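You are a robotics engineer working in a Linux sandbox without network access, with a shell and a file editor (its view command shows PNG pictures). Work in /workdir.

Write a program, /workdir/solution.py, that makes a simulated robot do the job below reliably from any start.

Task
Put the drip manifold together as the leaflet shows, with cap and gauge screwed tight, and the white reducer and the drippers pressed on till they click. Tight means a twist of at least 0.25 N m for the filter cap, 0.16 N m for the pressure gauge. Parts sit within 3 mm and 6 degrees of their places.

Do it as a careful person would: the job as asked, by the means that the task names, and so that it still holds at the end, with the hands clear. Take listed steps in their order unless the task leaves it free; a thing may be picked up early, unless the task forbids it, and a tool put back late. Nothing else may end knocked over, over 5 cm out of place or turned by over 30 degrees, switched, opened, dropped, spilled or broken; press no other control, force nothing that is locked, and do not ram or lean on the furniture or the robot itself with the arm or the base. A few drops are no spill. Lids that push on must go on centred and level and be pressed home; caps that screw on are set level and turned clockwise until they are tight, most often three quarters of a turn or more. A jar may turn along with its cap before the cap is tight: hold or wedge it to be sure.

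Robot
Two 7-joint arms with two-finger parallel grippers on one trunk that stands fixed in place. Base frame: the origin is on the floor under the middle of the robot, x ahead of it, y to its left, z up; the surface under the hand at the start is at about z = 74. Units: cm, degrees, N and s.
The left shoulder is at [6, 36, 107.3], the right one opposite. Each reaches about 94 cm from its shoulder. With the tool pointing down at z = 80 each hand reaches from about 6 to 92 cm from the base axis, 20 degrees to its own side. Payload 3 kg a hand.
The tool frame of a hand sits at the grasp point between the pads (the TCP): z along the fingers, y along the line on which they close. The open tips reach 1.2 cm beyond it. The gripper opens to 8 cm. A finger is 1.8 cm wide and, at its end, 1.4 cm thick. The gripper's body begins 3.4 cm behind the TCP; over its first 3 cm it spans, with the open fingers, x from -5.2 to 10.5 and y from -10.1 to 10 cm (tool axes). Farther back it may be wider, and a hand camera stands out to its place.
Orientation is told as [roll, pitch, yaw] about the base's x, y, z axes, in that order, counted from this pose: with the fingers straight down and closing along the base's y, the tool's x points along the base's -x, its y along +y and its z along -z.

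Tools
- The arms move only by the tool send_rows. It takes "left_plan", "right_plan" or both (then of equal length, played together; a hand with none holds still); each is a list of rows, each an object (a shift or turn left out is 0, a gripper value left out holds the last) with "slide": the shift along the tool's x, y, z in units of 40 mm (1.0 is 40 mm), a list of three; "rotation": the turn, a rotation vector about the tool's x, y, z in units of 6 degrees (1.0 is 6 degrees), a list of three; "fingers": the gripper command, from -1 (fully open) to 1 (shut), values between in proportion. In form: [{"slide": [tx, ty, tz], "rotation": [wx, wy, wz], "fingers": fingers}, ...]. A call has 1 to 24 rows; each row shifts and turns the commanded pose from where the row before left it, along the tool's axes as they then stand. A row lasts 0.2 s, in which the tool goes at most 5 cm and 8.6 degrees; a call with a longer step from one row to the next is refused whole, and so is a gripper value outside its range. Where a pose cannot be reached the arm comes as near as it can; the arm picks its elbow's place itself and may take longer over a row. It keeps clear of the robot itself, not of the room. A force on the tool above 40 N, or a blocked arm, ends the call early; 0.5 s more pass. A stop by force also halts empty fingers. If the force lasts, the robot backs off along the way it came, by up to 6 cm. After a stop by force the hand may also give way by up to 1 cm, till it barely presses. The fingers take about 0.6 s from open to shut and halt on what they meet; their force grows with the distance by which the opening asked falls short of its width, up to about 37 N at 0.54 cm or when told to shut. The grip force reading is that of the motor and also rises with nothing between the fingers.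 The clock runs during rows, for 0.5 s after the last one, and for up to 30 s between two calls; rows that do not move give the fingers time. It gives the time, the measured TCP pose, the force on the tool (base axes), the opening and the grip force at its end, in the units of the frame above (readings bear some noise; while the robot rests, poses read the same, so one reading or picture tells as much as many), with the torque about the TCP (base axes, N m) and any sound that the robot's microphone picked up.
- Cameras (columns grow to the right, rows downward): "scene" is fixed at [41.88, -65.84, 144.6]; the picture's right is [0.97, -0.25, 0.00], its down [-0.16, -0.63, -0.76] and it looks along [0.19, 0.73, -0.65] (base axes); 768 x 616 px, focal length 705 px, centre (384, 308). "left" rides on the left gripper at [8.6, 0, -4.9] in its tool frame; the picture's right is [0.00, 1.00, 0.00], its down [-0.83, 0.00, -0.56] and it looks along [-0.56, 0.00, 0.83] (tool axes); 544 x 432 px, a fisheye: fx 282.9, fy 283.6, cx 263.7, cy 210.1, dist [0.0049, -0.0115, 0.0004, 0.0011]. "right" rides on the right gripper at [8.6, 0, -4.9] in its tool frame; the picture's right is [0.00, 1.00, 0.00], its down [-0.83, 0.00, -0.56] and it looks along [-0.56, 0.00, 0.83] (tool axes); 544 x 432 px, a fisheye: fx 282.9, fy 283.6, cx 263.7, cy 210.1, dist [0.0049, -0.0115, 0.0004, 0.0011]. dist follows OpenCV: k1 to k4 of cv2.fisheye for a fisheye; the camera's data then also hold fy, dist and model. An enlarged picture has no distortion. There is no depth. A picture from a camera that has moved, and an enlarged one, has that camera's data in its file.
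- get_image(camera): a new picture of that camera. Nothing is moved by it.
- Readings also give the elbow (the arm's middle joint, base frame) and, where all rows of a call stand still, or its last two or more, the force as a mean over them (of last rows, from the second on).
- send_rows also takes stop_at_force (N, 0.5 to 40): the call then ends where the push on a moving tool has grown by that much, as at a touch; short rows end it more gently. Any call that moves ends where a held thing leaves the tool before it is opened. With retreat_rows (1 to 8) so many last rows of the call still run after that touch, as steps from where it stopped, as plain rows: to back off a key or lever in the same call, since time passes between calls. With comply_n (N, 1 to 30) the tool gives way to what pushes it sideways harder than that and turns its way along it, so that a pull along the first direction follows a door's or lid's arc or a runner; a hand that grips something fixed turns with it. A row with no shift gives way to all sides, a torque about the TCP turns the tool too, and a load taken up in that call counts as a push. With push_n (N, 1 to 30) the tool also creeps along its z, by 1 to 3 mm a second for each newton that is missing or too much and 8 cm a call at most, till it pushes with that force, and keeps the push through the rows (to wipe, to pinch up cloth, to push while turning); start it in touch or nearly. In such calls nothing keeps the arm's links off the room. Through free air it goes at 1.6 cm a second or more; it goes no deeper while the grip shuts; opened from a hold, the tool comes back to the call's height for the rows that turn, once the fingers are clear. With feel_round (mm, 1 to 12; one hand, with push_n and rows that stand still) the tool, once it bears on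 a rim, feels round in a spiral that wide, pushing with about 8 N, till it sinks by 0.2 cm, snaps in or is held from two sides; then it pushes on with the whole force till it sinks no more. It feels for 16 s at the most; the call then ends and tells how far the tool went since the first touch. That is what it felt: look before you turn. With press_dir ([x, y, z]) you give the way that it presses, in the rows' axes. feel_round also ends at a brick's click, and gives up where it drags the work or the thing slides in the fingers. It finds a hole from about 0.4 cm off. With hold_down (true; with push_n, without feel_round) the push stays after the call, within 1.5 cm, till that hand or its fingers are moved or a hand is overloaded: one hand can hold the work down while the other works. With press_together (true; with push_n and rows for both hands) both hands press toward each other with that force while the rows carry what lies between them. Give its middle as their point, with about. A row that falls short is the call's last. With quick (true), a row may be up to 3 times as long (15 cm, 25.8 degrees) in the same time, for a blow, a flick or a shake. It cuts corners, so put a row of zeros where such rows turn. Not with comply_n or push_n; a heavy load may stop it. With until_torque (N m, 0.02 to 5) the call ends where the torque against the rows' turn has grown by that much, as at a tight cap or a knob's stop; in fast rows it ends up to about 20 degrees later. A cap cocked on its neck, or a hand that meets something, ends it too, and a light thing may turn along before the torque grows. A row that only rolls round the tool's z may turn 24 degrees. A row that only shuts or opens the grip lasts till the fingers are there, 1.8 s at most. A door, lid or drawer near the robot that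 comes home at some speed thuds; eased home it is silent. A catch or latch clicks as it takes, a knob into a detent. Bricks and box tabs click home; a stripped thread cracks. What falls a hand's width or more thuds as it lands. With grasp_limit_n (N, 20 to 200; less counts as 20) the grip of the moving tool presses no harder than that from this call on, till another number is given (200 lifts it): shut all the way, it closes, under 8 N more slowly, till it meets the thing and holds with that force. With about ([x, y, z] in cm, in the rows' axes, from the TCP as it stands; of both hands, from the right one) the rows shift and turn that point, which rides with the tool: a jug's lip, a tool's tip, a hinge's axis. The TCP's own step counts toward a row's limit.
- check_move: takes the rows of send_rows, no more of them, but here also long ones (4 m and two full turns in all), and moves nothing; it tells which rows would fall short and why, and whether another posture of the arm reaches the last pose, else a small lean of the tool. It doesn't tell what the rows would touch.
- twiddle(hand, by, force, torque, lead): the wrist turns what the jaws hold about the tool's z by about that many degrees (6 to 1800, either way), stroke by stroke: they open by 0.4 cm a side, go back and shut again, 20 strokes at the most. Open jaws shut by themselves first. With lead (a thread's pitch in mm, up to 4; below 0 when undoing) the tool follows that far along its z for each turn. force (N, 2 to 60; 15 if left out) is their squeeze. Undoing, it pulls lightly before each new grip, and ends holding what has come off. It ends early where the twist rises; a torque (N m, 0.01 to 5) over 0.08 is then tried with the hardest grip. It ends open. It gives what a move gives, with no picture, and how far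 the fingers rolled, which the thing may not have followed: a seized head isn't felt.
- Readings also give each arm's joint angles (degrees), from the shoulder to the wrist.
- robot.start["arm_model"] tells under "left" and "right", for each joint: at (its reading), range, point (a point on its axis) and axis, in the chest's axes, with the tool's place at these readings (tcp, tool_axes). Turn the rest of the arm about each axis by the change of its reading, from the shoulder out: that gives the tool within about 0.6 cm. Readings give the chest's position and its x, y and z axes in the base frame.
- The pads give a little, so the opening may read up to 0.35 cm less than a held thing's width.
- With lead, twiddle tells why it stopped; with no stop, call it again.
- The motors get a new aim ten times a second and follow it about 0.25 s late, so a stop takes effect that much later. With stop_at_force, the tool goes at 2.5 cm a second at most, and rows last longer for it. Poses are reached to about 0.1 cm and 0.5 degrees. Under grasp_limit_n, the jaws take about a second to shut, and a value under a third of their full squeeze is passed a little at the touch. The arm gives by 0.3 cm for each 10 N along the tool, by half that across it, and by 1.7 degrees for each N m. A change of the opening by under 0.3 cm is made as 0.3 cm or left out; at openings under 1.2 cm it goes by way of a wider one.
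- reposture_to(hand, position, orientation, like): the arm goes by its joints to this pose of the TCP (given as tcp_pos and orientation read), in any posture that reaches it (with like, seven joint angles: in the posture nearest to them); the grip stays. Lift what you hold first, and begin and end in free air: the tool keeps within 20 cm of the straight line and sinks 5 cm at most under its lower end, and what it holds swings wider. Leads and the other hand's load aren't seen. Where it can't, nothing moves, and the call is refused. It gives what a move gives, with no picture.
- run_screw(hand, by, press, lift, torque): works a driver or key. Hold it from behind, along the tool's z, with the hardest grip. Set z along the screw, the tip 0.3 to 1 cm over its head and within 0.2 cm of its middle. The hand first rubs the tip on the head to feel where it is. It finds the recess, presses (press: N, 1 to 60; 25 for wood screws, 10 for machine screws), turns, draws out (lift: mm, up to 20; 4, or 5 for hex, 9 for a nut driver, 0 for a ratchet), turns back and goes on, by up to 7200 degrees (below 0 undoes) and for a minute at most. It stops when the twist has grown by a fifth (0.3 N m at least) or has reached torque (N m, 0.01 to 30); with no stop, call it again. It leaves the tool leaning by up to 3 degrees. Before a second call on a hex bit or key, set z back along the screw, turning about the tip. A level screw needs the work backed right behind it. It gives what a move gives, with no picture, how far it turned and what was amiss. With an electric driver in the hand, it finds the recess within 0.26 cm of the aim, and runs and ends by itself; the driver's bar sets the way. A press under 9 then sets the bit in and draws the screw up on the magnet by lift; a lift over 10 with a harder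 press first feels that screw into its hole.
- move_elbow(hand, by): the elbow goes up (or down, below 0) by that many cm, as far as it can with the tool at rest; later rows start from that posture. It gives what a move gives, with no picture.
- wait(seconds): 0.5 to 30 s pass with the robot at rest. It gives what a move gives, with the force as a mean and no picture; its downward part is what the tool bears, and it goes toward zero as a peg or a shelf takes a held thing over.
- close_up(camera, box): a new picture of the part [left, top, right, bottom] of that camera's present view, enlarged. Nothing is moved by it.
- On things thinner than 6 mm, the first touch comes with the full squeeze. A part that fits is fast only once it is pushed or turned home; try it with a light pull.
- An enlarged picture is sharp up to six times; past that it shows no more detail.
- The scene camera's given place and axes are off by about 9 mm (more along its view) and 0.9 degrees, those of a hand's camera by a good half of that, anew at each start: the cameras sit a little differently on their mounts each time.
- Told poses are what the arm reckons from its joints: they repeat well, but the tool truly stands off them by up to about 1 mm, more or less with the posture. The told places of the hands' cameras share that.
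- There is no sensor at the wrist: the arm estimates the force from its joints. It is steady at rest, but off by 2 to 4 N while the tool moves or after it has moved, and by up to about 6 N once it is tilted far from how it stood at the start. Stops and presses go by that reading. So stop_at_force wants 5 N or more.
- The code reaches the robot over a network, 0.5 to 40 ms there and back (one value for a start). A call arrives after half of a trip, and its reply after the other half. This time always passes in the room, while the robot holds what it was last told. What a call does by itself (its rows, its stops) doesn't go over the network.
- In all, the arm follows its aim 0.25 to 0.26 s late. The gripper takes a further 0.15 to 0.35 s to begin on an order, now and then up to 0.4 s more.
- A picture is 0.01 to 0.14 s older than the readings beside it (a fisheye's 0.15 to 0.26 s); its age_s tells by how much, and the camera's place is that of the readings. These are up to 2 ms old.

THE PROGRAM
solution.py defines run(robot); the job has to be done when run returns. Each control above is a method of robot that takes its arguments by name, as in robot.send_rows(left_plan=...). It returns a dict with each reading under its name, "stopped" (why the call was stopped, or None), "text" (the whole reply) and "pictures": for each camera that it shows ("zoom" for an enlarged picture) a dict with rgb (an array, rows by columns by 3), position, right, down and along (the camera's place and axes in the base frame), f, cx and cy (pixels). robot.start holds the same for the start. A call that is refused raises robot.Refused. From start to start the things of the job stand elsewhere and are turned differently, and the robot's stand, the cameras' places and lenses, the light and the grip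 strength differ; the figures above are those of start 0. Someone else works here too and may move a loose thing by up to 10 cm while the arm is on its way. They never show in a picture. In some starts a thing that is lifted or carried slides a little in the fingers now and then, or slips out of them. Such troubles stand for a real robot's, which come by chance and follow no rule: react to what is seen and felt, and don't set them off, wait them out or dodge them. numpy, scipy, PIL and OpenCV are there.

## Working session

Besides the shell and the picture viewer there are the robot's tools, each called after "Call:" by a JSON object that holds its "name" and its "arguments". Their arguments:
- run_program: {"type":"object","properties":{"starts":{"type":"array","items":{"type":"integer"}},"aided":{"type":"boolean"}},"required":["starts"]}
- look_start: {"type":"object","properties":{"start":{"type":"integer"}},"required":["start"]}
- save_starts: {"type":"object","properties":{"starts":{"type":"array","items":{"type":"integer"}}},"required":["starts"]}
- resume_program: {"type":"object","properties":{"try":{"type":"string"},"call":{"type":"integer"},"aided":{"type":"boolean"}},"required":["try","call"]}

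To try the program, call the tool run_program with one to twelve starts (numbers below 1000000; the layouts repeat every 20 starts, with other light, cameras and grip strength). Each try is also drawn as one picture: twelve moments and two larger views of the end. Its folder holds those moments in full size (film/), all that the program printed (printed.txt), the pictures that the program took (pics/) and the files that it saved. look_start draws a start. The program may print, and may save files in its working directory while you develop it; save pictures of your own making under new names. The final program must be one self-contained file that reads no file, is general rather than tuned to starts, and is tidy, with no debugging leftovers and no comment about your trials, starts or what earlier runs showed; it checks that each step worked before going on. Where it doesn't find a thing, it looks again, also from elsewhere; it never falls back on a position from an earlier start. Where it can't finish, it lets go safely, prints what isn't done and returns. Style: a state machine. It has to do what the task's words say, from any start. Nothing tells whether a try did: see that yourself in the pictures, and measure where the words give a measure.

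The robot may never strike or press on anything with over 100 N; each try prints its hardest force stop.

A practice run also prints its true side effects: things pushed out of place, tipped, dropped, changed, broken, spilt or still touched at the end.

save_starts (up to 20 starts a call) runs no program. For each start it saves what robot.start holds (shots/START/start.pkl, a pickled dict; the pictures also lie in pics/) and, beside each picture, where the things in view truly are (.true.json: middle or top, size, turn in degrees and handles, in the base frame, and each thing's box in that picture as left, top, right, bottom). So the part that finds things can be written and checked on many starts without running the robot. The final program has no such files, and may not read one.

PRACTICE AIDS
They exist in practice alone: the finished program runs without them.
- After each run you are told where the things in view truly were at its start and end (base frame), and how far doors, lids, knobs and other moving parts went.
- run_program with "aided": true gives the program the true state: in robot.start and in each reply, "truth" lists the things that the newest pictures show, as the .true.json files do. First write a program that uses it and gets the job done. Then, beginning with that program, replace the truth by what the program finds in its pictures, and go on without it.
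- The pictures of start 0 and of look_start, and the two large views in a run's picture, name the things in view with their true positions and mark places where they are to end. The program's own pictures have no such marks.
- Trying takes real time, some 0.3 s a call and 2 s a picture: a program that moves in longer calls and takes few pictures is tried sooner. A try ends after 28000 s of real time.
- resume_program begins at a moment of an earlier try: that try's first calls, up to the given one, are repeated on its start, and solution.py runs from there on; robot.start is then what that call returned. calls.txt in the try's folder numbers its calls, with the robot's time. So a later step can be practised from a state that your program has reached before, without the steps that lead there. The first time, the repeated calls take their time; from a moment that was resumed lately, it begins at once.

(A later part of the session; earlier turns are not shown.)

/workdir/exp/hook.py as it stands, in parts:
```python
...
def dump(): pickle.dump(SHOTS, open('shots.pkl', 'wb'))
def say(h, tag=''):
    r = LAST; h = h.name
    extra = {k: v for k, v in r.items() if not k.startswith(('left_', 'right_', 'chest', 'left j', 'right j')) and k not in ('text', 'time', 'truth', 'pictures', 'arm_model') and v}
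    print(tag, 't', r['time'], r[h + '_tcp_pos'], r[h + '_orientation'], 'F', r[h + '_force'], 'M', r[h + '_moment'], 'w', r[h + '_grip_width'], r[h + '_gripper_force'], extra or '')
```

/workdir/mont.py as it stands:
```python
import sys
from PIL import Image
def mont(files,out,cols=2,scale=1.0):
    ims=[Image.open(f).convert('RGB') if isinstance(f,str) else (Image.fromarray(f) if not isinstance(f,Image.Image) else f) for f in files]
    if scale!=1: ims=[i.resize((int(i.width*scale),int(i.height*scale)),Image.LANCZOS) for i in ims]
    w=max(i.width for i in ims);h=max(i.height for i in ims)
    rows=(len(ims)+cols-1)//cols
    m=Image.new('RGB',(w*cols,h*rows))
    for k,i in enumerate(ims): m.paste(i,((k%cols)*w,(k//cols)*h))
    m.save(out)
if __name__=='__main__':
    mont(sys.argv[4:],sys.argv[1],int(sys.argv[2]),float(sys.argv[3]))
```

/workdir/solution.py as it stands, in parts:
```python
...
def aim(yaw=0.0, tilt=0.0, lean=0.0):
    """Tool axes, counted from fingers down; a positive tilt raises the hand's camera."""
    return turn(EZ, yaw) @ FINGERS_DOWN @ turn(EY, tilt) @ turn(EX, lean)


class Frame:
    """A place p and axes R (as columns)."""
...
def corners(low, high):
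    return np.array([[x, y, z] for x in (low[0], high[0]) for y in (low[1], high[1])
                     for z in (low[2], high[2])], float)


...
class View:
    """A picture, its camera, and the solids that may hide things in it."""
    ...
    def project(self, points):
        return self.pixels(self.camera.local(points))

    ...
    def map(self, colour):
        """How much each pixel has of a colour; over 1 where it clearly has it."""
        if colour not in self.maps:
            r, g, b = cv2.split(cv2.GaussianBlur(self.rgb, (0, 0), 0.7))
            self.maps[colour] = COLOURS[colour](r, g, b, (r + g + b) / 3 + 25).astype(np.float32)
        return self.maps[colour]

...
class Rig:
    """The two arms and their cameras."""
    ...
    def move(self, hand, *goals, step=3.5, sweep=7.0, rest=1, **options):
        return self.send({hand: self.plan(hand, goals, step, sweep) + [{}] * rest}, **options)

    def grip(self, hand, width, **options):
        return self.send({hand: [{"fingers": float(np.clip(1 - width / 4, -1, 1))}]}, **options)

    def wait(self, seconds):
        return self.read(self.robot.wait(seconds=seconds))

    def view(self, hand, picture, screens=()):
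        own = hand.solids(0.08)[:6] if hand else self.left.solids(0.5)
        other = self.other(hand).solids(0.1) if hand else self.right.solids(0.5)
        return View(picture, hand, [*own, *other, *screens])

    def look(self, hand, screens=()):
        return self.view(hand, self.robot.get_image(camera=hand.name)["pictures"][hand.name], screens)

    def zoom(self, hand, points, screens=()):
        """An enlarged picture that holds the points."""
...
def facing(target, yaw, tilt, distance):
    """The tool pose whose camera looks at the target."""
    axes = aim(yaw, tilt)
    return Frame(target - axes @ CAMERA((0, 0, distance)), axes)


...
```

Call:
{"name": "run_program", "arguments": {"starts": [10,11,12,13,14,15,16,17,18,19]}}

```text
start 10: the program ran to its end; ended at 48 s after 28 calls; force stops 0; side effects: none; picture: runs/008_start10/film.png
truly, at the start (base frame, cm): mesh filter middle [58.3, 2.4, 77.0], turned 87.0 degrees; rubber seal middle [58.0, 37.2, 76.2], turned -90.0 degrees; filter cap middle [45.6, 33.7, 75.9], turned -139.0 degrees; pressure gauge middle [57.7, 21.1, 75.6], turned -39.0 degrees; pressure reducer middle [74.2, 40.6, 75.5], turned -111.0 degrees; dripper middle [49.8, 11.6, 75.0], turned 142.0 degrees; dripper middle [55.2, 10.5, 75.0], turned -5.0 degrees; dripper middle [76.2, 0.0, 75.0], turned 90.0 degrees; dripper middle [67.6, -27.3, 75.0], turned -117.0 degrees; dripper middle [73.4, -10.4, 75.0], turned 139.0 degrees; dripper middle [56.0, -29.4, 75.0], turned -155.0 degrees; leaflet middle [89.7, 13.2, 87.3], turned -87.0 degrees
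truly, at the end (base frame, cm): mesh filter middle [58.3, 2.4, 77.0], turned 87.0 degrees; rubber seal middle [58.0, 37.2, 76.2], turned -90.0 degrees; filter cap middle [45.6, 33.7, 75.9], turned -139.0 degrees; pressure gauge middle [57.7, 21.1, 75.6], turned -39.0 degrees; pressure reducer middle [74.2, 40.6, 75.5], turned -111.0 degrees; dripper middle [49.8, 11.6, 75.0], turned 142.0 degrees; dripper middle [55.2, 10.5, 75.0], turned -5.0 degrees; dripper middle [76.2, 0.0, 75.0], turned 90.0 degrees; dripper middle [67.6, -27.3, 75.0], turned -117.0 degrees; dripper middle [73.4, -10.4, 75.0], turned 139.0 degrees; dripper middle [56.0, -29.4, 75.0], turned -155.0 degrees
18 2 [69.02  1.25 73.94] 0.05 0.002 18 2 [69.03  1.28 73.97] 0.03 0.002

start 11: the program ran to its end; ended at 48 s after 28 calls; force stops 0; side effects: none; picture: runs/008_start11/film.png
truly, at the start (base frame, cm): mesh filter middle [48.8, 32.7, 77.0], turned 62.0 degrees; rubber seal middle [58.0, 27.2, 76.2], turned -90.0 degrees; filter cap middle [57.3, 11.7, 75.9], turned -158.0 degrees; pressure gauge middle [58.1, 3.3, 75.6], turned -160.0 degrees; pressure reducer middle [74.2, 32.7, 75.5], turned 114.0 degrees; dripper middle [53.6, -5.8, 75.0], turned 145.0 degrees; dripper middle [47.4, -6.0, 75.0], turned -172.0 degrees; dripper middle [84.5, -33.6, 75.0], turned -42.0 degrees; dripper middle [52.9, -13.0, 75.0], turned -74.0 degrees; dripper middle [75.3, -31.0, 75.0], turned 30.0 degrees; dripper middle [75.7, -7.3, 75.0], turned 33.0 degrees
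truly, at the end (base frame, cm): mesh filter middle [48.8, 32.7, 77.0], turned 62.0 degrees; rubber seal middle [58.0, 27.2, 76.2], turned -90.0 degrees; filter cap middle [57.3, 11.7, 75.9], turned -158.0 degrees; pressure gauge middle [58.1, 3.3, 75.6], turned -160.0 degrees; pressure reducer middle [74.2, 32.7, 75.5], turned 114.0 degrees; dripper middle [53.6, -5.8, 75.0], turned 145.0 degrees; dripper middle [47.4, -6.0, 75.0], turned -172.0 degrees; dripper middle [84.5, -33.6, 75.0], turned -42.0 degrees; dripper middle [52.9, -13.0, 75.0], turned -74.0 degrees; dripper middle [75.3, -31.0, 75.0], turned 30.0 degrees; dripper middle [75.7, -7.3, 75.0], turned 33.0 degrees
18 2 [69.03 -8.79 73.96] 0.11 0.003 18 2 [69.04 -8.78 73.95] 0.01 0.002

start 12: the program ran to its end; ended at 47 s after 28 calls; force stops 0; side effects: none; picture: runs/008_start12/film.png
truly, at the start (base frame, cm): mesh filter middle [49.0, 8.8, 77.0], turned -2.0 degrees; rubber seal middle [58.0, 27.2, 76.2], turned -90.0 degrees; filter cap middle [83.3, 29.3, 75.9], turned -96.0 degrees; pressure gauge middle [52.9, 36.8, 75.6], turned -176.0 degrees; pressure reducer middle [64.7, 42.2, 75.5], turned -80.0 degrees; dripper middle [59.7, -9.0, 75.0], turned -154.0 degrees; dripper middle [58.5, -23.9, 75.0], turned 23.0 degrees; dripper middle [47.0, -21.8, 75.0], turned 60.0 degrees; dripper middle [53.9, -34.9, 75.0], turned -96.0 degrees; dripper middle [52.2, -9.6, 75.0], turned -99.0 degrees; dripper middle [82.8, -37.2, 75.0], turned 157.0 degrees
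truly, at the end (base frame, cm): mesh filter middle [49.0, 8.8, 77.0], turned -2.0 degrees; rubber seal middle [58.0, 27.2, 76.2], turned -90.0 degrees; filter cap middle [83.3, 29.3, 75.9], turned -96.0 degrees; pressure gauge middle [52.9, 36.8, 75.6], turned -176.0 degrees; pressure reducer middle [64.7, 42.2, 75.5], turned -80.0 degrees; dripper middle [59.7, -9.0, 75.0], turned -154.0 degrees; dripper middle [58.5, -23.9, 75.0], turned 23.0 degrees; dripper middle [47.0, -21.8, 75.0], turned 60.0 degrees; dripper middle [53.9, -34.9, 75.0], turned -96.0 degrees; dripper middle [52.2, -9.6, 75.0], turned -99.0 degrees; dripper middle [82.8, -37.2, 75.0], turned 157.0 degrees
18 2 [69.02 -8.74 73.97] 0.13 0.003 18 2 [69.07 -8.78 73.99] -0.03 0.002

start 13: the program ran to its end; ended at 48 s after 28 calls; force stops 0; side effects: none; picture: runs/008_start13/film.png
truly, at the start (base frame, cm): mesh filter middle [45.0, 11.4, 77.0], turned 129.0 degrees; rubber seal middle [58.0, 27.2, 76.2], turned -90.0 degrees; filter cap middle [48.8, 29.0, 75.9], turned -24.0 degrees; pressure gauge middle [52.9, -6.2, 75.6], turned 149.0 degrees; pressure reducer middle [70.5, 37.0, 75.5], turned 61.0 degrees; dripper middle [78.2, -5.8, 75.0], turned -2.0 degrees; dripper middle [58.0, 7.6, 75.0], turned 78.0 degrees; dripper middle [46.9, -19.6, 75.0], turned 157.0 degrees; dripper middle [48.6, -29.0, 75.0], turned -128.0 degrees; dripper middle [84.4, -30.5, 75.0], turned -104.0 degrees; dripper middle [58.6, -19.8, 75.0], turned -74.0 degrees
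truly, at the end (base frame, cm): mesh filter middle [45.0, 11.4, 77.0], turned 129.0 degrees; rubber seal middle [58.0, 27.2, 76.2], turned -90.0 degrees; filter cap middle [48.8, 29.0, 75.9], turned -24.0 degrees; pressure gauge middle [52.9, -6.2, 75.6], turned 149.0 degrees; pressure reducer middle [70.5, 37.0, 75.5], turned 61.0 degrees; dripper middle [78.2, -5.8, 75.0], turned -2.0 degrees; dripper middle [58.0, 7.6, 75.0], turned 78.0 degrees; dripper middle [46.9, -19.6, 75.0], turned 157.0 degrees; dripper middle [48.6, -29.0, 75.0], turned -128.0 degrees; dripper middle [84.4, -30.5, 75.0], turned -104.0 degrees; dripper middle [58.6, -19.8, 75.0], turned -74.0 degrees
18 2 [69.03 -8.76 73.96] -0.01 0.003 18 2 [69.01 -8.76 73.93] -0.06 0.002

start 14: the program ran to its end; ended at 48 s after 28 calls; force stops 0; side effects: none; picture: runs/008_start14/film.png
truly, at the start (base frame, cm): mesh filter middle [64.8, 10.0, 77.0], turned 174.0 degrees; rubber seal middle [63.0, 37.2, 76.2], turned -90.0 degrees; filter cap middle [88.8, 44.9, 75.9], turned -175.0 degrees; pressure gauge middle [64.1, 1.0, 75.6], turned -175.0 degrees; pressure reducer middle [48.4, 28.2, 75.5], turned -34.0 degrees; dripper middle [57.6, 18.0, 75.0], turned 118.0 degrees; dripper middle [58.3, 25.3, 75.0], turned -92.0 degrees; dripper middle [55.9, -19.3, 75.0], turned -94.0 degrees; dripper middle [53.8, 10.9, 75.0], turned 12.0 degrees; dripper middle [60.9, -17.3, 75.0], turned -167.0 degrees; dripper middle [89.1, -20.7, 75.0], turned -97.0 degrees
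truly, at the end (base frame, cm): mesh filter middle [64.8, 10.0, 77.0], turned 174.0 degrees; rubber seal middle [63.0, 37.2, 76.2], turned -90.0 degrees; filter cap middle [88.8, 44.9, 75.9], turned -175.0 degrees; pressure gauge middle [64.1, 1.0, 75.6], turned -175.0 degrees; pressure reducer middle [48.4, 28.2, 75.5], turned -34.0 degrees; dripper middle [57.6, 18.0, 75.0], turned 118.0 degrees; dripper middle [58.3, 25.3, 75.0], turned -92.0 degrees; dripper middle [55.9, -19.3, 75.0], turned -94.0 degrees; dripper middle [53.8, 10.9, 75.0], turned 12.0 degrees; dripper middle [60.9, -17.3, 75.0], turned -167.0 degrees; dripper middle [89.1, -20.7, 75.0], turned -97.0 degrees
18 2 [74.03  1.22 73.97] 0.06 0.002 18 2 [74.02  1.24 73.96] -0.07 0.003

start 15: the program ran to its end; ended at 47 s after 28 calls; force stops 0; side effects: none; picture: runs/008_start15/film.png
truly, at the start (base frame, cm): mesh filter middle [81.3, 28.2, 77.0], turned 34.0 degrees; rubber seal middle [68.0, 22.2, 76.2], turned -90.0 degrees; filter cap middle [82.6, 17.2, 75.9], turned 15.0 degrees; pressure gauge middle [63.0, -1.8, 75.6], turned -130.0 degrees; pressure reducer middle [76.9, 37.7, 75.5], turned 140.0 degrees; dripper middle [77.6, -41.7, 75.0], turned -127.0 degrees; dripper middle [62.1, -8.8, 75.0], turned -12.0 degrees; dripper middle [93.6, -42.4, 75.0], turned 112.0 degrees; dripper middle [66.4, -19.4, 75.0], turned 57.0 degrees; dripper middle [68.8, -36.2, 75.0], turned -27.0 degrees; dripper middle [54.4, -37.4, 75.0], turned -153.0 degrees
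truly, at the end (base frame, cm): mesh filter middle [81.3, 28.2, 77.0], turned 34.0 degrees; rubber seal middle [68.0, 22.2, 76.2], turned -90.0 degrees; filter cap middle [82.6, 17.2, 75.9], turned 15.0 degrees; pressure gauge middle [63.0, -1.8, 75.6], turned -130.0 degrees; pressure reducer middle [76.9, 37.7, 75.5], turned 140.0 degrees; dripper middle [77.6, -41.7, 75.0], turned -127.0 degrees; dripper middle [62.1, -8.8, 75.0], turned -12.0 degrees; dripper middle [93.6, -42.4, 75.0], turned 112.0 degrees; dripper middle [66.4, -19.4, 75.0], turned 57.0 degrees; dripper middle [68.8, -36.2, 75.0], turned -27.0 degrees; dripper middle [54.4, -37.4, 75.0], turned -153.0 degrees
17 2 [ 79.09 -13.86  74.03] 0.03 0.002 18 2 [ 79.02 -13.77  73.93] -0.06 0.002

start 16: the program ran to its end; ended at 48 s after 28 calls; force stops 0; side effects: none; picture: runs/008_start16/film.png
truly, at the start (base frame, cm): mesh filter middle [48.6, 28.5, 77.0], turned 99.0 degrees; rubber seal middle [58.0, 37.1, 76.2], turned -90.0 degrees; filter cap middle [73.1, 31.0, 75.9], turned 69.0 degrees; pressure gauge middle [58.8, 13.8, 75.6], turned 98.0 degrees; pressure reducer middle [43.1, 42.3, 75.5], turned 25.0 degrees; dripper middle [54.6, -5.1, 75.0], turned -122.0 degrees; dripper middle [45.9, 8.0, 75.0], turned -56.0 degrees; dripper middle [51.6, -14.9, 75.0], turned -49.0 degrees; dripper middle [75.5, -0.5, 75.0], turned 82.0 degrees; dripper middle [60.2, 4.0, 75.0], turned 174.0 degrees; dripper middle [68.8, -27.5, 75.0], turned -44.0 degrees
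truly, at the end (base frame, cm): mesh filter middle [48.6, 28.5, 77.0], turned 99.0 degrees; rubber seal middle [58.0, 37.1, 76.2], turned -90.0 degrees; filter cap middle [73.1, 31.0, 75.9], turned 69.0 degrees; pressure gauge middle [58.8, 13.8, 75.6], turned 98.0 degrees; pressure reducer middle [43.1, 42.3, 75.5], turned 25.0 degrees; dripper middle [54.6, -5.1, 75.0], turned -122.0 degrees; dripper middle [45.9, 8.0, 75.0], turned -56.0 degrees; dripper middle [51.6, -14.9, 75.0], turned -49.0 degrees; dripper middle [75.5, -0.5, 75.0], turned 82.0 degrees; dripper middle [60.2, 4.0, 75.0], turned 174.0 degrees; dripper middle [68.8, -27.5, 75.0], turned -44.0 degrees
18 2 [69.01  1.14 73.94] -0.02 0.002 18 2 [69.    1.24 73.97] 0.08 0.002

start 17: the program ran to its end; ended at 47 s after 28 calls; force stops 0; side effects: none; picture: runs/008_start17/film.png
truly, at the start (base frame, cm): mesh filter middle [58.4, 14.2, 77.0], turned 146.0 degrees; rubber seal middle [58.0, 37.2, 76.2], turned -90.0 degrees; filter cap middle [80.7, 41.1, 75.9], turned -25.0 degrees; pressure gauge middle [62.7, 45.7, 75.6], turned -165.0 degrees; pressure reducer middle [71.2, 30.9, 75.5], turned 84.0 degrees; dripper middle [53.5, 11.1, 75.0], turned 155.0 degrees; dripper middle [59.3, -20.8, 75.0], turned 78.0 degrees; dripper middle [45.3, -18.9, 75.0], turned -95.0 degrees; dripper middle [56.5, -14.7, 75.0], turned 79.0 degrees; dripper middle [58.0, -2.8, 75.0], turned -26.0 degrees; dripper middle [41.6, 7.8, 75.0], turned 173.0 degrees
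truly, at the end (base frame, cm): mesh filter middle [58.4, 14.2, 77.0], turned 146.0 degrees; rubber seal middle [58.0, 37.2, 76.2], turned -90.0 degrees; filter cap middle [80.7, 41.1, 75.9], turned -25.0 degrees; pressure gauge middle [62.7, 45.7, 75.6], turned -165.0 degrees; pressure reducer middle [71.2, 30.9, 75.5], turned 84.0 degrees; dripper middle [53.5, 11.1, 75.0], turned 155.0 degrees; dripper middle [59.3, -20.8, 75.0], turned 78.0 degrees; dripper middle [45.3, -18.9, 75.0], turned -95.0 degrees; dripper middle [56.5, -14.7, 75.0], turned 79.0 degrees; dripper middle [58.0, -2.8, 75.0], turned -26.0 degrees; dripper middle [41.6, 7.8, 75.0], turned 173.0 degrees
18 2 [69.08  1.2  73.93] 0.14 0.002 18 2 [68.94  1.34 73.97] 0.07 0.002

start 18: the program ran to its end; ended at 48 s after 28 calls; force stops 0; side effects: none; picture: runs/008_start18/film.png
truly, at the start (base frame, cm): mesh filter middle [71.5, 19.9, 77.0], turned 45.0 degrees; rubber seal middle [58.0, 22.2, 76.2], turned -90.0 degrees; filter cap middle [65.2, 45.5, 75.9], turned -108.0 degrees; pressure gauge middle [58.8, 0.5, 75.6], turned 147.0 degrees; pressure reducer middle [54.1, 30.2, 75.5], turned 67.0 degrees; dripper middle [54.3, -8.0, 75.0], turned -4.0 degrees; dripper middle [82.2, -28.5, 75.0], turned 108.0 degrees; dripper middle [49.2, -23.4, 75.0], turned 66.0 degrees; dripper middle [75.3, -14.9, 75.0], turned -72.0 degrees; dripper middle [59.9, -15.1, 75.0], turned -31.0 degrees; dripper middle [59.1, -46.5, 75.0], turned -57.0 degrees
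truly, at the end (base frame, cm): mesh filter middle [71.5, 19.9, 77.0], turned 45.0 degrees; rubber seal middle [58.0, 22.2, 76.2], turned -90.0 degrees; filter cap middle [65.2, 45.5, 75.9], turned -108.0 degrees; pressure gauge middle [58.8, 0.5, 75.6], turned 147.0 degrees; pressure reducer middle [54.1, 30.2, 75.5], turned 67.0 degrees; dripper middle [54.3, -8.0, 75.0], turned -4.0 degrees; dripper middle [82.2, -28.5, 75.0], turned 108.0 degrees; dripper middle [49.2, -23.4, 75.0], turned 66.0 degrees; dripper middle [75.3, -14.9, 75.0], turned -72.0 degrees; dripper middle [59.9, -15.1, 75.0], turned -31.0 degrees; dripper middle [59.1, -46.5, 75.0], turned -57.0 degrees
18 2 [ 69.04 -13.77  73.98] 0.13 0.002 18 2 [ 69.06 -13.77  73.98] 0.02 0.001

start 19: the program ran to its end; ended at 47 s after 28 calls; force stops 0; side effects: none; picture: runs/008_start19/film.png
truly, at the start (base frame, cm): mesh filter middle [75.4, 5.3, 77.0], turned -72.0 degrees; rubber seal middle [58.0, 17.2, 76.2], turned -90.0 degrees; filter cap middle [40.2, 13.6, 75.9], turned -104.0 degrees; pressure gauge middle [56.2, -14.4, 75.6], turned 30.0 degrees; pressure reducer middle [51.5, -7.7, 75.5], turned -102.0 degrees; dripper middle [61.9, -12.7, 75.0], turned 176.0 degrees; dripper middle [43.3, -22.4, 75.0], turned 32.0 degrees; dripper middle [46.2, -38.4, 75.0], turned -116.0 degrees; dripper middle [77.2, -12.6, 75.0], turned -134.0 degrees; dripper middle [52.5, -37.9, 75.0], turned 80.0 degrees; dripper middle [52.6, -21.7, 75.0], turned 3.0 degrees; leaflet middle [93.2, -10.7, 87.3], turned -89.0 degrees
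truly, at the end (base frame, cm): mesh filter middle [75.4, 5.3, 77.0], turned -72.0 degrees; rubber seal middle [58.0, 17.2, 76.2], turned -90.0 degrees; filter cap middle [40.2, 13.6, 75.9], turned -104.0 degrees; pressure gauge middle [56.2, -14.4, 75.6], turned 30.0 degrees; pressure reducer middle [51.5, -7.7, 75.5], turned -102.0 degrees; dripper middle [61.9, -12.7, 75.0], turned 176.0 degrees; dripper middle [43.3, -22.4, 75.0], turned 32.0 degrees; dripper middle [46.2, -38.4, 75.0], turned -116.0 degrees; dripper middle [77.2, -12.6, 75.0], turned -134.0 degrees; dripper middle [52.5, -37.9, 75.0], turned 80.0 degrees; dripper middle [52.6, -21.7, 75.0], turned 3.0 degrees
18 2 [ 69.06 -18.78  73.98] 0.16 0.002 18 2 [ 69.04 -18.7   73.95] 0.12 0.002
```

View /workdir/start0/pics/000_scene.png

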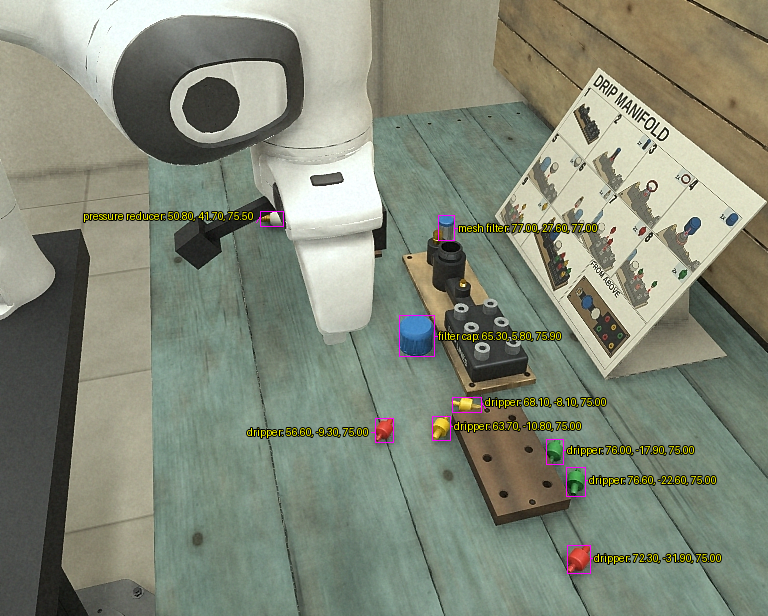

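```bash
cd /workdir
cat > exp/tools.py <<'E'
def settle(rig, h, goal, tag='', n=3, tol=0.03):
    for i in range(n):
        err = goal.p - h.pose.p
        ang = np.degrees(np.linalg.norm(Rotation.from_matrix(h.pose.R.T @ goal.R).as_rotvec()))
        print('  settle', tag, i, np.round(err, 3), round(ang, 2))
        if np.linalg.norm(err) < tol and ang < 0.3: break
        rig.move(h, goal, rest=2)
def at(x, y, z, yaw=0, tilt=0): return Frame((x, y, z), aim(yaw, tilt))
def snap(rig, h, pts=None, scene=None):
    if pts is not None: rig.zoom(h, pts)
    else: rig.look(h)
def scene_zoom(rig, p, r=5):
    v = View(rig.robot.start['pictures']['scene']) if 'scene' in rig.robot.start.get('pictures', {}) else None
    uv = v.project(np.array(p) + corners((-r, -r, -r), (r, r, r)))
    lo, hi = uv.min(0), uv.max(0)
    rig.view(None, rig.robot.close_up(camera='scene', box=[*map(float, np.maximum(lo, 0)), *map(float, np.minimum(hi, (767, 615)))])['pictures']['zoom'])
def side_look(rig, h, target, yaw, dist=22, tilt=35):
    pose = facing(np.array(target), yaw, tilt, dist)
    rig.move(h, pose, rest=2)
E
cat > exp/e4.py <<'E'
def run(robot):
    rig = Rig(robot); L, R = rig.hands
    try: go(rig, L, R)
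    finally: dump()
def go(rig, L, R):
    H = np.array([69.02, 17.05, 74.0])
    # right hand watches from the side
    rig.move(R, facing(H + (0, 0, 8), 60, 38, 26), rest=1); say(R, 'R watch')
    box = H + corners((-4, -4, 4), (4, 4, 13))
    # filter
    rig.move(L, at(58.3, 2.4, 90)); settle(rig, L, at(58.3, 2.4, 90), 'above filter')
    rig.grip(L, 5.0); say(L, 'open5')
    rig.move(L, at(58.3, 2.4, 80.0), rest=2); settle(rig, L, at(58.3, 2.4, 80.0), 'at filter')
    r = rig.grip(L, 0, grasp_limit_n=20); say(L, 'shut'); print(r['text'])
    rig.move(L, at(58.3, 2.4, 92)); say(L, 'lifted'); rig.look(L)
    rig.move(L, at(H[0], H[1], 89.5), rest=2); settle(rig, L, at(H[0], H[1], 89.5), 'hover'); say(L, 'hover')
    rig.look(L); rig.zoom(R, box)
    for z in (87, 85, 84, 83.5, 83.2, 83, 82.8):
        r = rig.move(L, at(H[0], H[1], z), step=0.4, rest=2, stop_at_force=6); say(L, 'down %s' % z)
        if r['stopped']: print(r['text']); break
    rig.zoom(R, box)
    rig.grip(L, 5.0); say(L, 'released')
    rig.move(L, at(H[0], H[1], 92)); rig.look(L); rig.zoom(R, box)
    # seal
    rig.grip(L, 7.0)
    rig.move(L, at(58.0, 37.2, 90)); rig.look(L)
    rig.move(L, at(58.0, 37.2, 76.9), rest=2); settle(rig, L, at(58.0, 37.2, 76.9), 'at seal'); say(L, 'at seal')
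    own = lambda: L.pose(corners((-3, -4, -0.5), (3, 4, 2)))
    rig.zoom(L, own())
    for w in (5.6, 5.2, 4.85):
        rig.grip(L, w); rig.wait(0.5); say(L, 'grip %s' % w); rig.zoom(L, own())
    rig.move(L, at(58.0, 37.2, 90), step=1.5); say(L, 'lifted'); rig.zoom(L, own())
    rig.move(L, at(H[0], H[1], 86), rest=2); settle(rig, L, at(H[0], H[1], 86), 'hover'); say(L, 'hover')
    rig.zoom(L, own()); rig.zoom(R, box)
    for z in (83.5, 83, 82.6, 82.2, 81.8, 81.5):
        r = rig.move(L, at(H[0], H[1], z), step=0.4, rest=2, stop_at_force=6); say(L, 'down %s' % z)
        if z in (83, 82.2): rig.zoom(R, box)
        if r['stopped']: break
    rig.zoom(R, box)
    rig.grip(L, 7.0); say(L, 'released')
    rig.move(L, at(H[0], H[1], 92)); rig.look(L); rig.zoom(R, box)
E
cat src/[1-4]*.py exp/hook.py exp/tools.py exp/e4.py > solution.py
```

```text
(no output)
```

Call:
{"name": "run_program", "arguments": {"starts": [10]}}

```text
start 10: the program ran to its end; ended at 65 s after 63 calls; force stops 7, the hardest at 40 N; side effects: none; picture: runs/009_start10/film.png
truly, at the start (base frame, cm): mesh filter middle [58.3, 2.4, 77.0], turned 87.0 degrees; rubber seal middle [58.0, 37.2, 76.2], turned -90.0 degrees; filter cap middle [45.6, 33.7, 75.9], turned -139.0 degrees; pressure gauge middle [57.7, 21.1, 75.6], turned -39.0 degrees; pressure reducer middle [74.2, 40.6, 75.5], turned -111.0 degrees; dripper middle [49.8, 11.6, 75.0], turned 142.0 degrees; dripper middle [55.2, 10.5, 75.0], turned -5.0 degrees; dripper middle [76.2, 0.0, 75.0], turned 90.0 degrees; dripper middle [67.6, -27.3, 75.0], turned -117.0 degrees; dripper middle [73.4, -10.4, 75.0], turned 139.0 degrees; dripper middle [56.0, -29.4, 75.0], turned -155.0 degrees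; leaflet middle [89.7, 13.2, 87.3], turned -87.0 degrees
truly, at the end (base frame, cm): mesh filter middle [58.3, 2.4, 77.0], turned 87.0 degrees; rubber seal middle [58.4, 36.7, 76.3], turned -91.0 degrees; filter cap middle [45.6, 33.7, 75.9], turned -139.0 degrees; pressure gauge middle [57.7, 21.1, 75.6], turned -39.0 degrees; pressure reducer middle [74.2, 40.6, 75.5], turned -111.0 degrees; dripper middle [49.8, 11.6, 75.0], turned 142.0 degrees; dripper middle [55.2, 10.5, 75.0], turned -5.0 degrees; dripper middle [76.2, 0.0, 75.0], turned 90.0 degrees; dripper middle [67.6, -27.3, 75.0], turned -117.0 degrees; dripper middle [73.4, -10.4, 75.0], turned 139.0 degrees; dripper middle [56.0, -29.4, 75.0], turned -155.0 degrees; leaflet middle [89.7, 13.2, 87.3], turned -87.0 degrees
9 0.0 {'stops so far': '7, the hardest at 40 N'}
  settle at seal 0 [ 0.05  0.02 -0.02] 0.42
  settle at seal 1 [-0.02 -0.07 -0.02] 0.36
  settle at seal 2 [0.01 0.03 0.05] 0.45
at seal t 35.8 [57.99, 37.19, 76.89] [0.1, 0.0, 0.1] F [0.3, -0.6, -0.7] M [0.04, 0.11, -0.01] w 6.97 0.2 {'stops so far': '7, the hardest at 40 N'}
grip 5.6 t 38.0 [57.99, 37.2, 76.89] [0.1, 0.0, 0.1] F [0.2, -0.5, -0.8] M [0.04, 0.09, -0.02] w 5.56 0.1 {'stops so far': '7, the hardest at 40 N'}
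grip 5.2 t 40.3 [57.99, 37.2, 76.89] [0.1, 0.0, 0.1] F [0.4, -0.6, -0.8] M [0.04, 0.11, -0.02] w 5.15 0.1 {'stops so far': '7, the hardest at 40 N'}
grip 4.85 t 42.6 [57.99, 37.2, 76.89] [0.1, 0.0, 0.1] F [0.4, -0.5, -0.8] M [0.03, 0.1, -0.02] w 4.99 2.9 {'stops so far': '7, the hardest at 40 N'}
lifted t 45.6 [58.02, 37.21, 90.09] [0.1, 0.0, 0.1] F [1.2, 0.6, -3.7] M [-0.01, 0.01, 0.03] w 4.86 0.0 {'stopped': 'stopped in row 13 (left hand): the held thing left the tool; the commanded pose is now the measured one', 'heard': 'thud', 'stops so far': '7, the hardest at 40 N', 'stopped in row 13 (left hand)': 'the held thing left the tool; the commanded pose is now the measured one'}
  settle hover 0 [-0.05  0.04 -0.02] 0.14
  settle hover 1 [-0.05  0.03 -0.03] 0.14
  settle hover 2 [ 0.04 -0.04 -0.02] 0.14
hover t 52.0 [68.99, 17.04, 85.99] [-0.4, -0.1, -0.3] F [-2.1, 1.9, -1.6] M [-0.22, -0.29, 0.03] w 4.86 0.1 {'stops so far': '7, the hardest at 40 N'}
down 83.5 t 55.2 [69.01, 17.04, 83.44] [0.0, 0.3, 0.2] F [0.7, -0.9, 0.9] M [0.02, 0.04, -0.16] w 4.86 0.2 {'stops so far': '7, the hardest at 40 N'}
down 83 t 56.5 [68.98, 17.05, 83.03] [0.0, -0.4, -0.3] F [-0.6, 1.9, -0.7] M [-0.47, -0.11, -0.11] w 4.86 0.1 {'stops so far': '7, the hardest at 40 N'}
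down 82.6 t 57.9 [69.02, 17.03, 82.61] [0.3, 0.0, 0.2] F [-1.2, 0.4, -1.8] M [-0.21, -0.2, -0.13] w 4.86 0.0 {'stops so far': '7, the hardest at 40 N'}
down 82.2 t 59.2 [69.01, 17.07, 82.22] [-0.1, 0.3, 0.2] F [-0.6, -1.6, 0.7] M [0.05, 0.04, 0.04] w 4.86 0.1 {'stops so far': '7, the hardest at 40 N'}
down 81.8 t 60.6 [69.09, 17.04, 81.71] [-0.4, 0.0, -0.3] F [-0.3, 0.0, -0.1] M [-0.03, 0.12, 0.0] w 4.86 0.0 {'stops so far': '7, the hardest at 40 N'}
down 81.5 t 61.8 [69.05, 17.1, 81.61] [0.2, 0.0, 0.3] F [0.8, 1.7, 2.2] M [-0.31, 0.1, -0.12] w 4.86 0.2 {'stops so far': '7, the hardest at 40 N'}
released t 62.9 [69.01, 17.04, 81.51] [0.2, 0.0, 0.3] F [-0.9, 0.9, -1.1] M [-0.12, -0.04, -0.13] w 6.97 0.1 {'stops so far': '7, the hardest at 40 N'}
```

```bash
cd /workdir && cut -c1-330 runs/009_start10/printed.txt | head -70; ls runs/009_start10 runs/009_start10/pics | head -60
```

```text
R watch t 3.0 [63.03, 6.08, 100.16] [-9.5, 21.5, 35.3] F [1.5, 1.0, 1.0] M [-0.1, 0.07, -0.21] w 8.01 0.0 {'right hand out of reach, approached as far as the arm can': 'row 11 (row 11: the arm is stretched; short by 2.8 cm and 4.0 degrees)'}
  settle above filter 0 [  0.13 -25.6  -10.46] 0.14
  settle above filter 1 [ -0.35 -23.54  -9.38] 4.18
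  settle above filter 2 [ -0.85 -21.78  -8.11] 7.27
open5 t 11.0 [59.23, 22.2, 97.09] [-7.0, -0.4, 2.5] F [0.8, 0.8, -2.1] M [-0.07, 0.04, -0.05] w 4.99 0.1 {'stops so far': '4, the hardest at 40 N'}
  settle at filter 0 [ -0.9  -18.94 -16.17] 7.94
  settle at filter 1 [ -0.89 -17.29 -14.33] 8.49
  settle at filter 2 [ -0.65 -14.52 -11.74] 9.07
shut t 17.7 [58.83, 14.73, 89.81] [-7.1, -1.0, 1.3] F [-1.5, 3.4, 1.0] M [-0.43, -0.11, -0.12] w 0.0 4.0 {'stops so far': '7, the hardest at 40 N'}
time: 17.7
left_tcp_pos: [58.83, 14.73, 89.81]
left_orientation: [-7.1, -1.0, 1.3]
left_force: [-1.5, 3.4, 1.0]
left_mean force: [-1.45, 3.56, 1.01]
left_moment: [-0.43, -0.11, -0.12]
left_grip_width: 0.0
left_gripper_force: 4.0
left_joint angles: [-33.7, 28.5, 54.6, 124.7, -27.5, 37.7, 39.9]
left_elbow: [25.8, 41.09, 132.8]
right_tcp_pos: [67.13, 1.28, 98.68]
right_orientation: [-7.6, 20.6, 36.8]
right_force: [1.2, 0.8, -0.5]
right_mean force: [1.25, 0.82, -0.48]
right_moment: [-0.17, 0.24, -0.3]
right_grip_width: 8.01
right_gripper_force: 0.2
right_joint angles: [31.2, 59.0, 7.6, 36.9, -14.7, 104.6, -3.0]
right_elbow: [32.2, -18.81, 116.6]
left joints allow a turn about the tool's z of: [270.0, 0.0]
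chest position: [0.0, -0.02, 107.31]
chest axes: [[1.0, 0.0, 0.0], [0.0, 1.0, 0.0], [0.0, 0.0, 1.0]]
stops so far: 7, the hardest at 40 N
lifted t 18.4 [58.83, 14.73, 89.81] [-7.1, -1.0, 1.3] F [-1.6, 3.6, 1.0] M [-0.44, -0.11, -0.13] w 0.0 3.9 {'left hand out of reach, approached as far as the arm can': 'row 1 (row 1: the arm would meet the other arm; short by 0.8 cm and 0.0 degrees)', 'stops so far': '7, the hardest at 40 N'}
  settle hover 0 [10.19  2.32 -0.31] 7.28
  settle hover 1 [10.19  2.32 -0.31] 7.28
  settle hover 2 [10.19  2.32 -0.31] 7.28
hover t 21.4 [58.83, 14.73, 89.81] [-7.1, -1.0, 1.3] F [-1.5, 3.5, 1.0] M [-0.43, -0.11, -0.13] w 0.0 3.9 {'left hand out of reach, approached as far as the arm can': 'row 1 (row 1: the arm would meet the other arm; short by 0.8 cm and 1.0 degrees)', 'stops so far': '7, the hardest at 40 N'}
down 87 t 23.9 [59.99, 14.97, 89.47] [-6.3, -1.3, 1.2] F [1.2, 0.7, 0.0] M [-0.14, 0.13, -0.22] w 0.0 4.0 {'stopped': "stopped in row 6 (left hand): the force on the tool changed by as much as was asked (hand on the other arm); the commanded pose now lies on the row's line, as far along as the tool got", 'stops so far': '7, the 
time: 23.9
left_tcp_pos: [59.99, 14.97, 89.47]
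left_orientation: [-6.3, -1.3, 1.2]
left_force: [1.2, 0.7, 0.0]
left_moment: [-0.14, 0.13, -0.22]
left_grip_width: 0.0
left_gripper_force: 4.0
left_joint angles: [-45.8, 46.6, 69.5, 120.0, -52.3, 49.8, 54.2]
left_elbow: [28.89, 48.51, 126.91]
right_tcp_pos: [67.18, 1.23, 98.76]
right_orientation: [-7.5, 20.6, 36.8]
right_force: [2.2, 0.4, -0.1]
right_moment: [-0.11, 0.26, -0.21]
right_grip_width: 8.01
right_gripper_force: 0.1
right_joint angles: [31.2, 59.2, 7.6, 36.5, -14.7, 104.9, -3.1]
right_elbow: [32.22, -18.81, 116.51]
left joints allow a turn about the tool's z of: [270.0, -40.0]
chest position: [-0.01, -0.02, 107.31]
chest axes: [[1.0, 0.0, 0.0001], [0.0, 1.0, 0.0], [-0.0001, 0.0, 1.0]]
stops so far: 7, the hardest at 40 N
stopped in row 6 (left hand): the force on the tool changed by as much as was asked (hand on the other arm); the commanded pose now lies on the row's line, as far along as the tool got
released t 25.3 [59.96, 15.0, 89.47] [-5.8, -1.0, 1.5] F [-1.1, 1.3, -2.0] M [-0.16, -0.07, -0.23] w 4.99 0.0 {'stops so far': '7, the hardest at 40 N'}
  settle at seal 0 [ 0.05  0.02 -0.02] 0.42
  settle at seal 1 [-0.02 -0.07 -0.02] 0.36
  settle at seal 2 [0.01 0.03 0.05] 0.45
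at seal t 35.8 [57.99, 37.19, 76.89] [0.1, 0.0, 0.1] F [0.3, -0.6, -0.7] M [0.04, 0.11, -0.01] w 6.97 0.2 {'stops so far': '7, the hardest at 40 N'}
grip 5.6 t 38.0 [57.99, 37.2, 76.89] [0.1, 0.0, 0.1] F [0.2, -0.5, -0.8] M [0.04, 0.09, -0.02] w 5.56 0.1 {'stops so far': '7, the hardest at 40 N'}
grip 5.2 t 40.3 [57.99, 37.2, 76.89] [0.1, 0.0, 0.1] F [0.4, -0.6, -0.8] M [0.04, 0.11, -0.02] w 5.15 0.1 {'stops so far': '7, the hardest at 40 N'}
grip 4.85 t 42.6 [57.99, 37.2, 76.89] [0.1, 0.0, 0.1] F [0.4, -0.5, -0.8] M [0.03, 0.1, -0.02] w 4.99 2.9 {'stops so far': '7, the hardest at 40 N'}
lifted t 45.6 [58.02, 37.21, 90.09] [0.1, 0.0, 0.1] F [1.2, 0.6, -3.7] M [-0.01, 0.01, 0.03] w 4.86 0.0 {'stopped': 'stopped in row 13 (left hand): the held thing left the tool; the commanded pose is now the measured one', 'heard': 'thud', 'stops so far': '7, the hardest at 40 N', 'stopped in row 13 (left hand)': 'the held thing
  settle hover 0 [-0.05  0.04 -0.02] 0.14
runs/009_start10:
calls.txt
film
film.png
pics
printed.txt
shots.pkl
solution.py

runs/009_start10/pics:
000_left.json
000_left.png
000_right.json
000_right.png
000_scene.json
000_scene.png
016_left.json
016_left.png
021_left.json
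021_left.png
022_zoom.json
022_zoom.png
025_zoom.json
025_zoom.png
028_left.json
028_left.png
029_zoom.json
029_zoom.png
033_left.json
033_left.png
039_zoom.json
039_zoom.png
042_zoom.json
042_zoom.png
045_zoom.json
045_zoom.png
049_zoom.json
049_zoom.png
051_zoom.json
051_zoom.png
057_zoom.json
057_zoom.png
058_zoom.json
058_zoom.png
062_zoom.json
062_zoom.png
065_zoom.json
065_zoom.png
069_zoom.json
069_zoom.png
072_left.json
072_left.png
073_zoom.json
073_zoom.png
```

View /workdir/runs/009_start10/film.png

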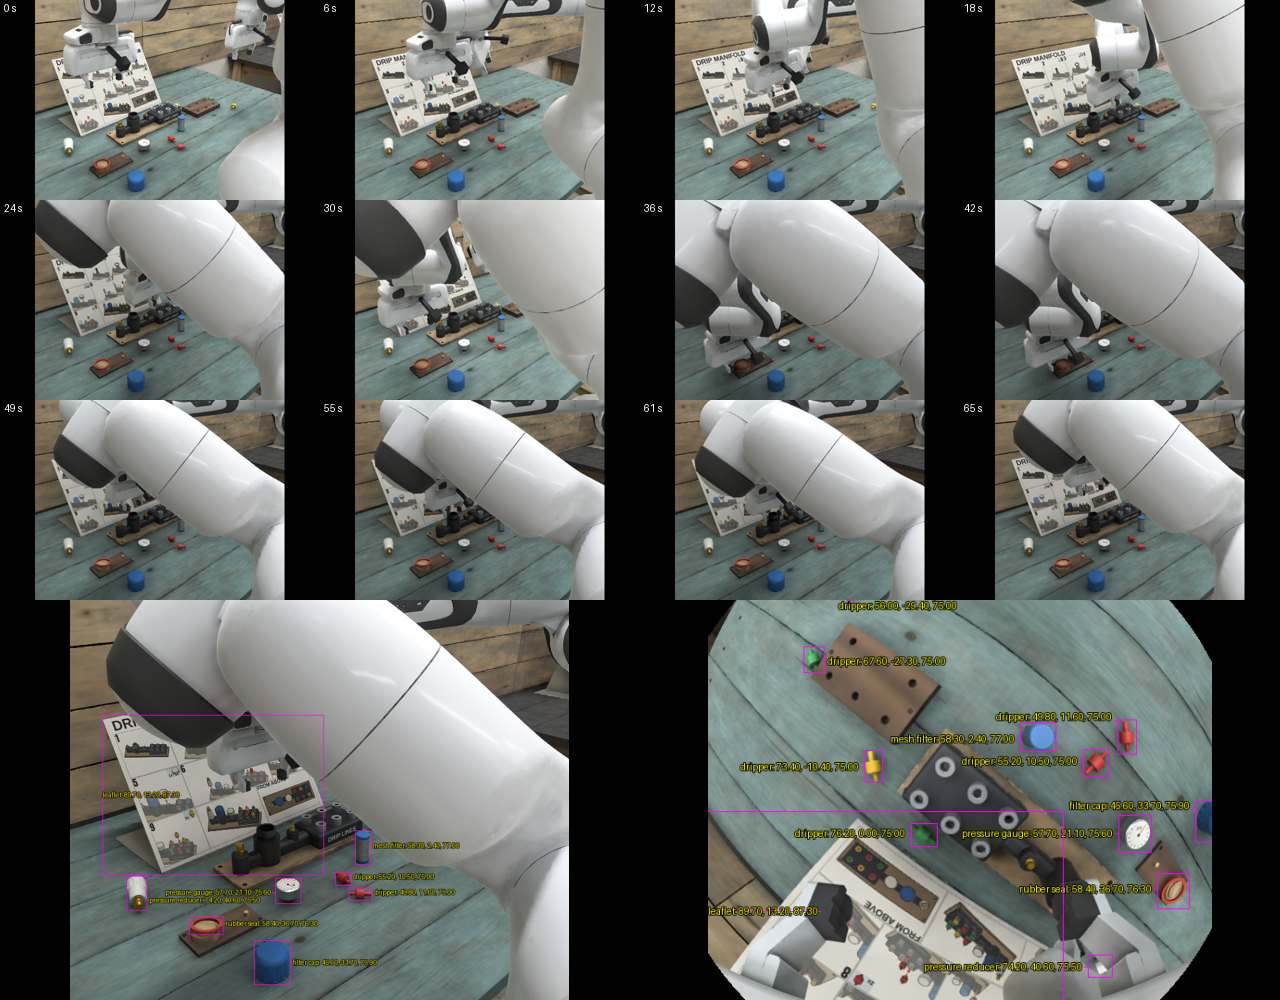

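```bash
cd /workdir && cd runs/009_start10/pics && python3 /workdir/mont.py /workdir/v/a.png 3 0.8 033_left.png 039_zoom.png 042_zoom.png 045_zoom.png 049_zoom.png 051_zoom.png; sed -n 1,200p ../calls.txt | cut -c1-200 | sed -n 25,45p
```

```text
25 26.1 s close_up
26 27.2 s send_rows
27 30.0 s send_rows
28 30.0 s get_image
29 32.4 s send_rows
30 33.5 s send_rows
31 34.6 s send_rows
32 35.8 s send_rows
33 35.8 s close_up
34 36.9 s send_rows
35 38.0 s wait
36 38.0 s close_up
37 39.2 s send_rows
38 40.3 s wait
39 40.3 s close_up
40 41.6 s send_rows
41 42.6 s wait
42 42.6 s close_up
43 45.6 s send_rows
44 45.6 s close_up
45 48.6 s send_rows
```

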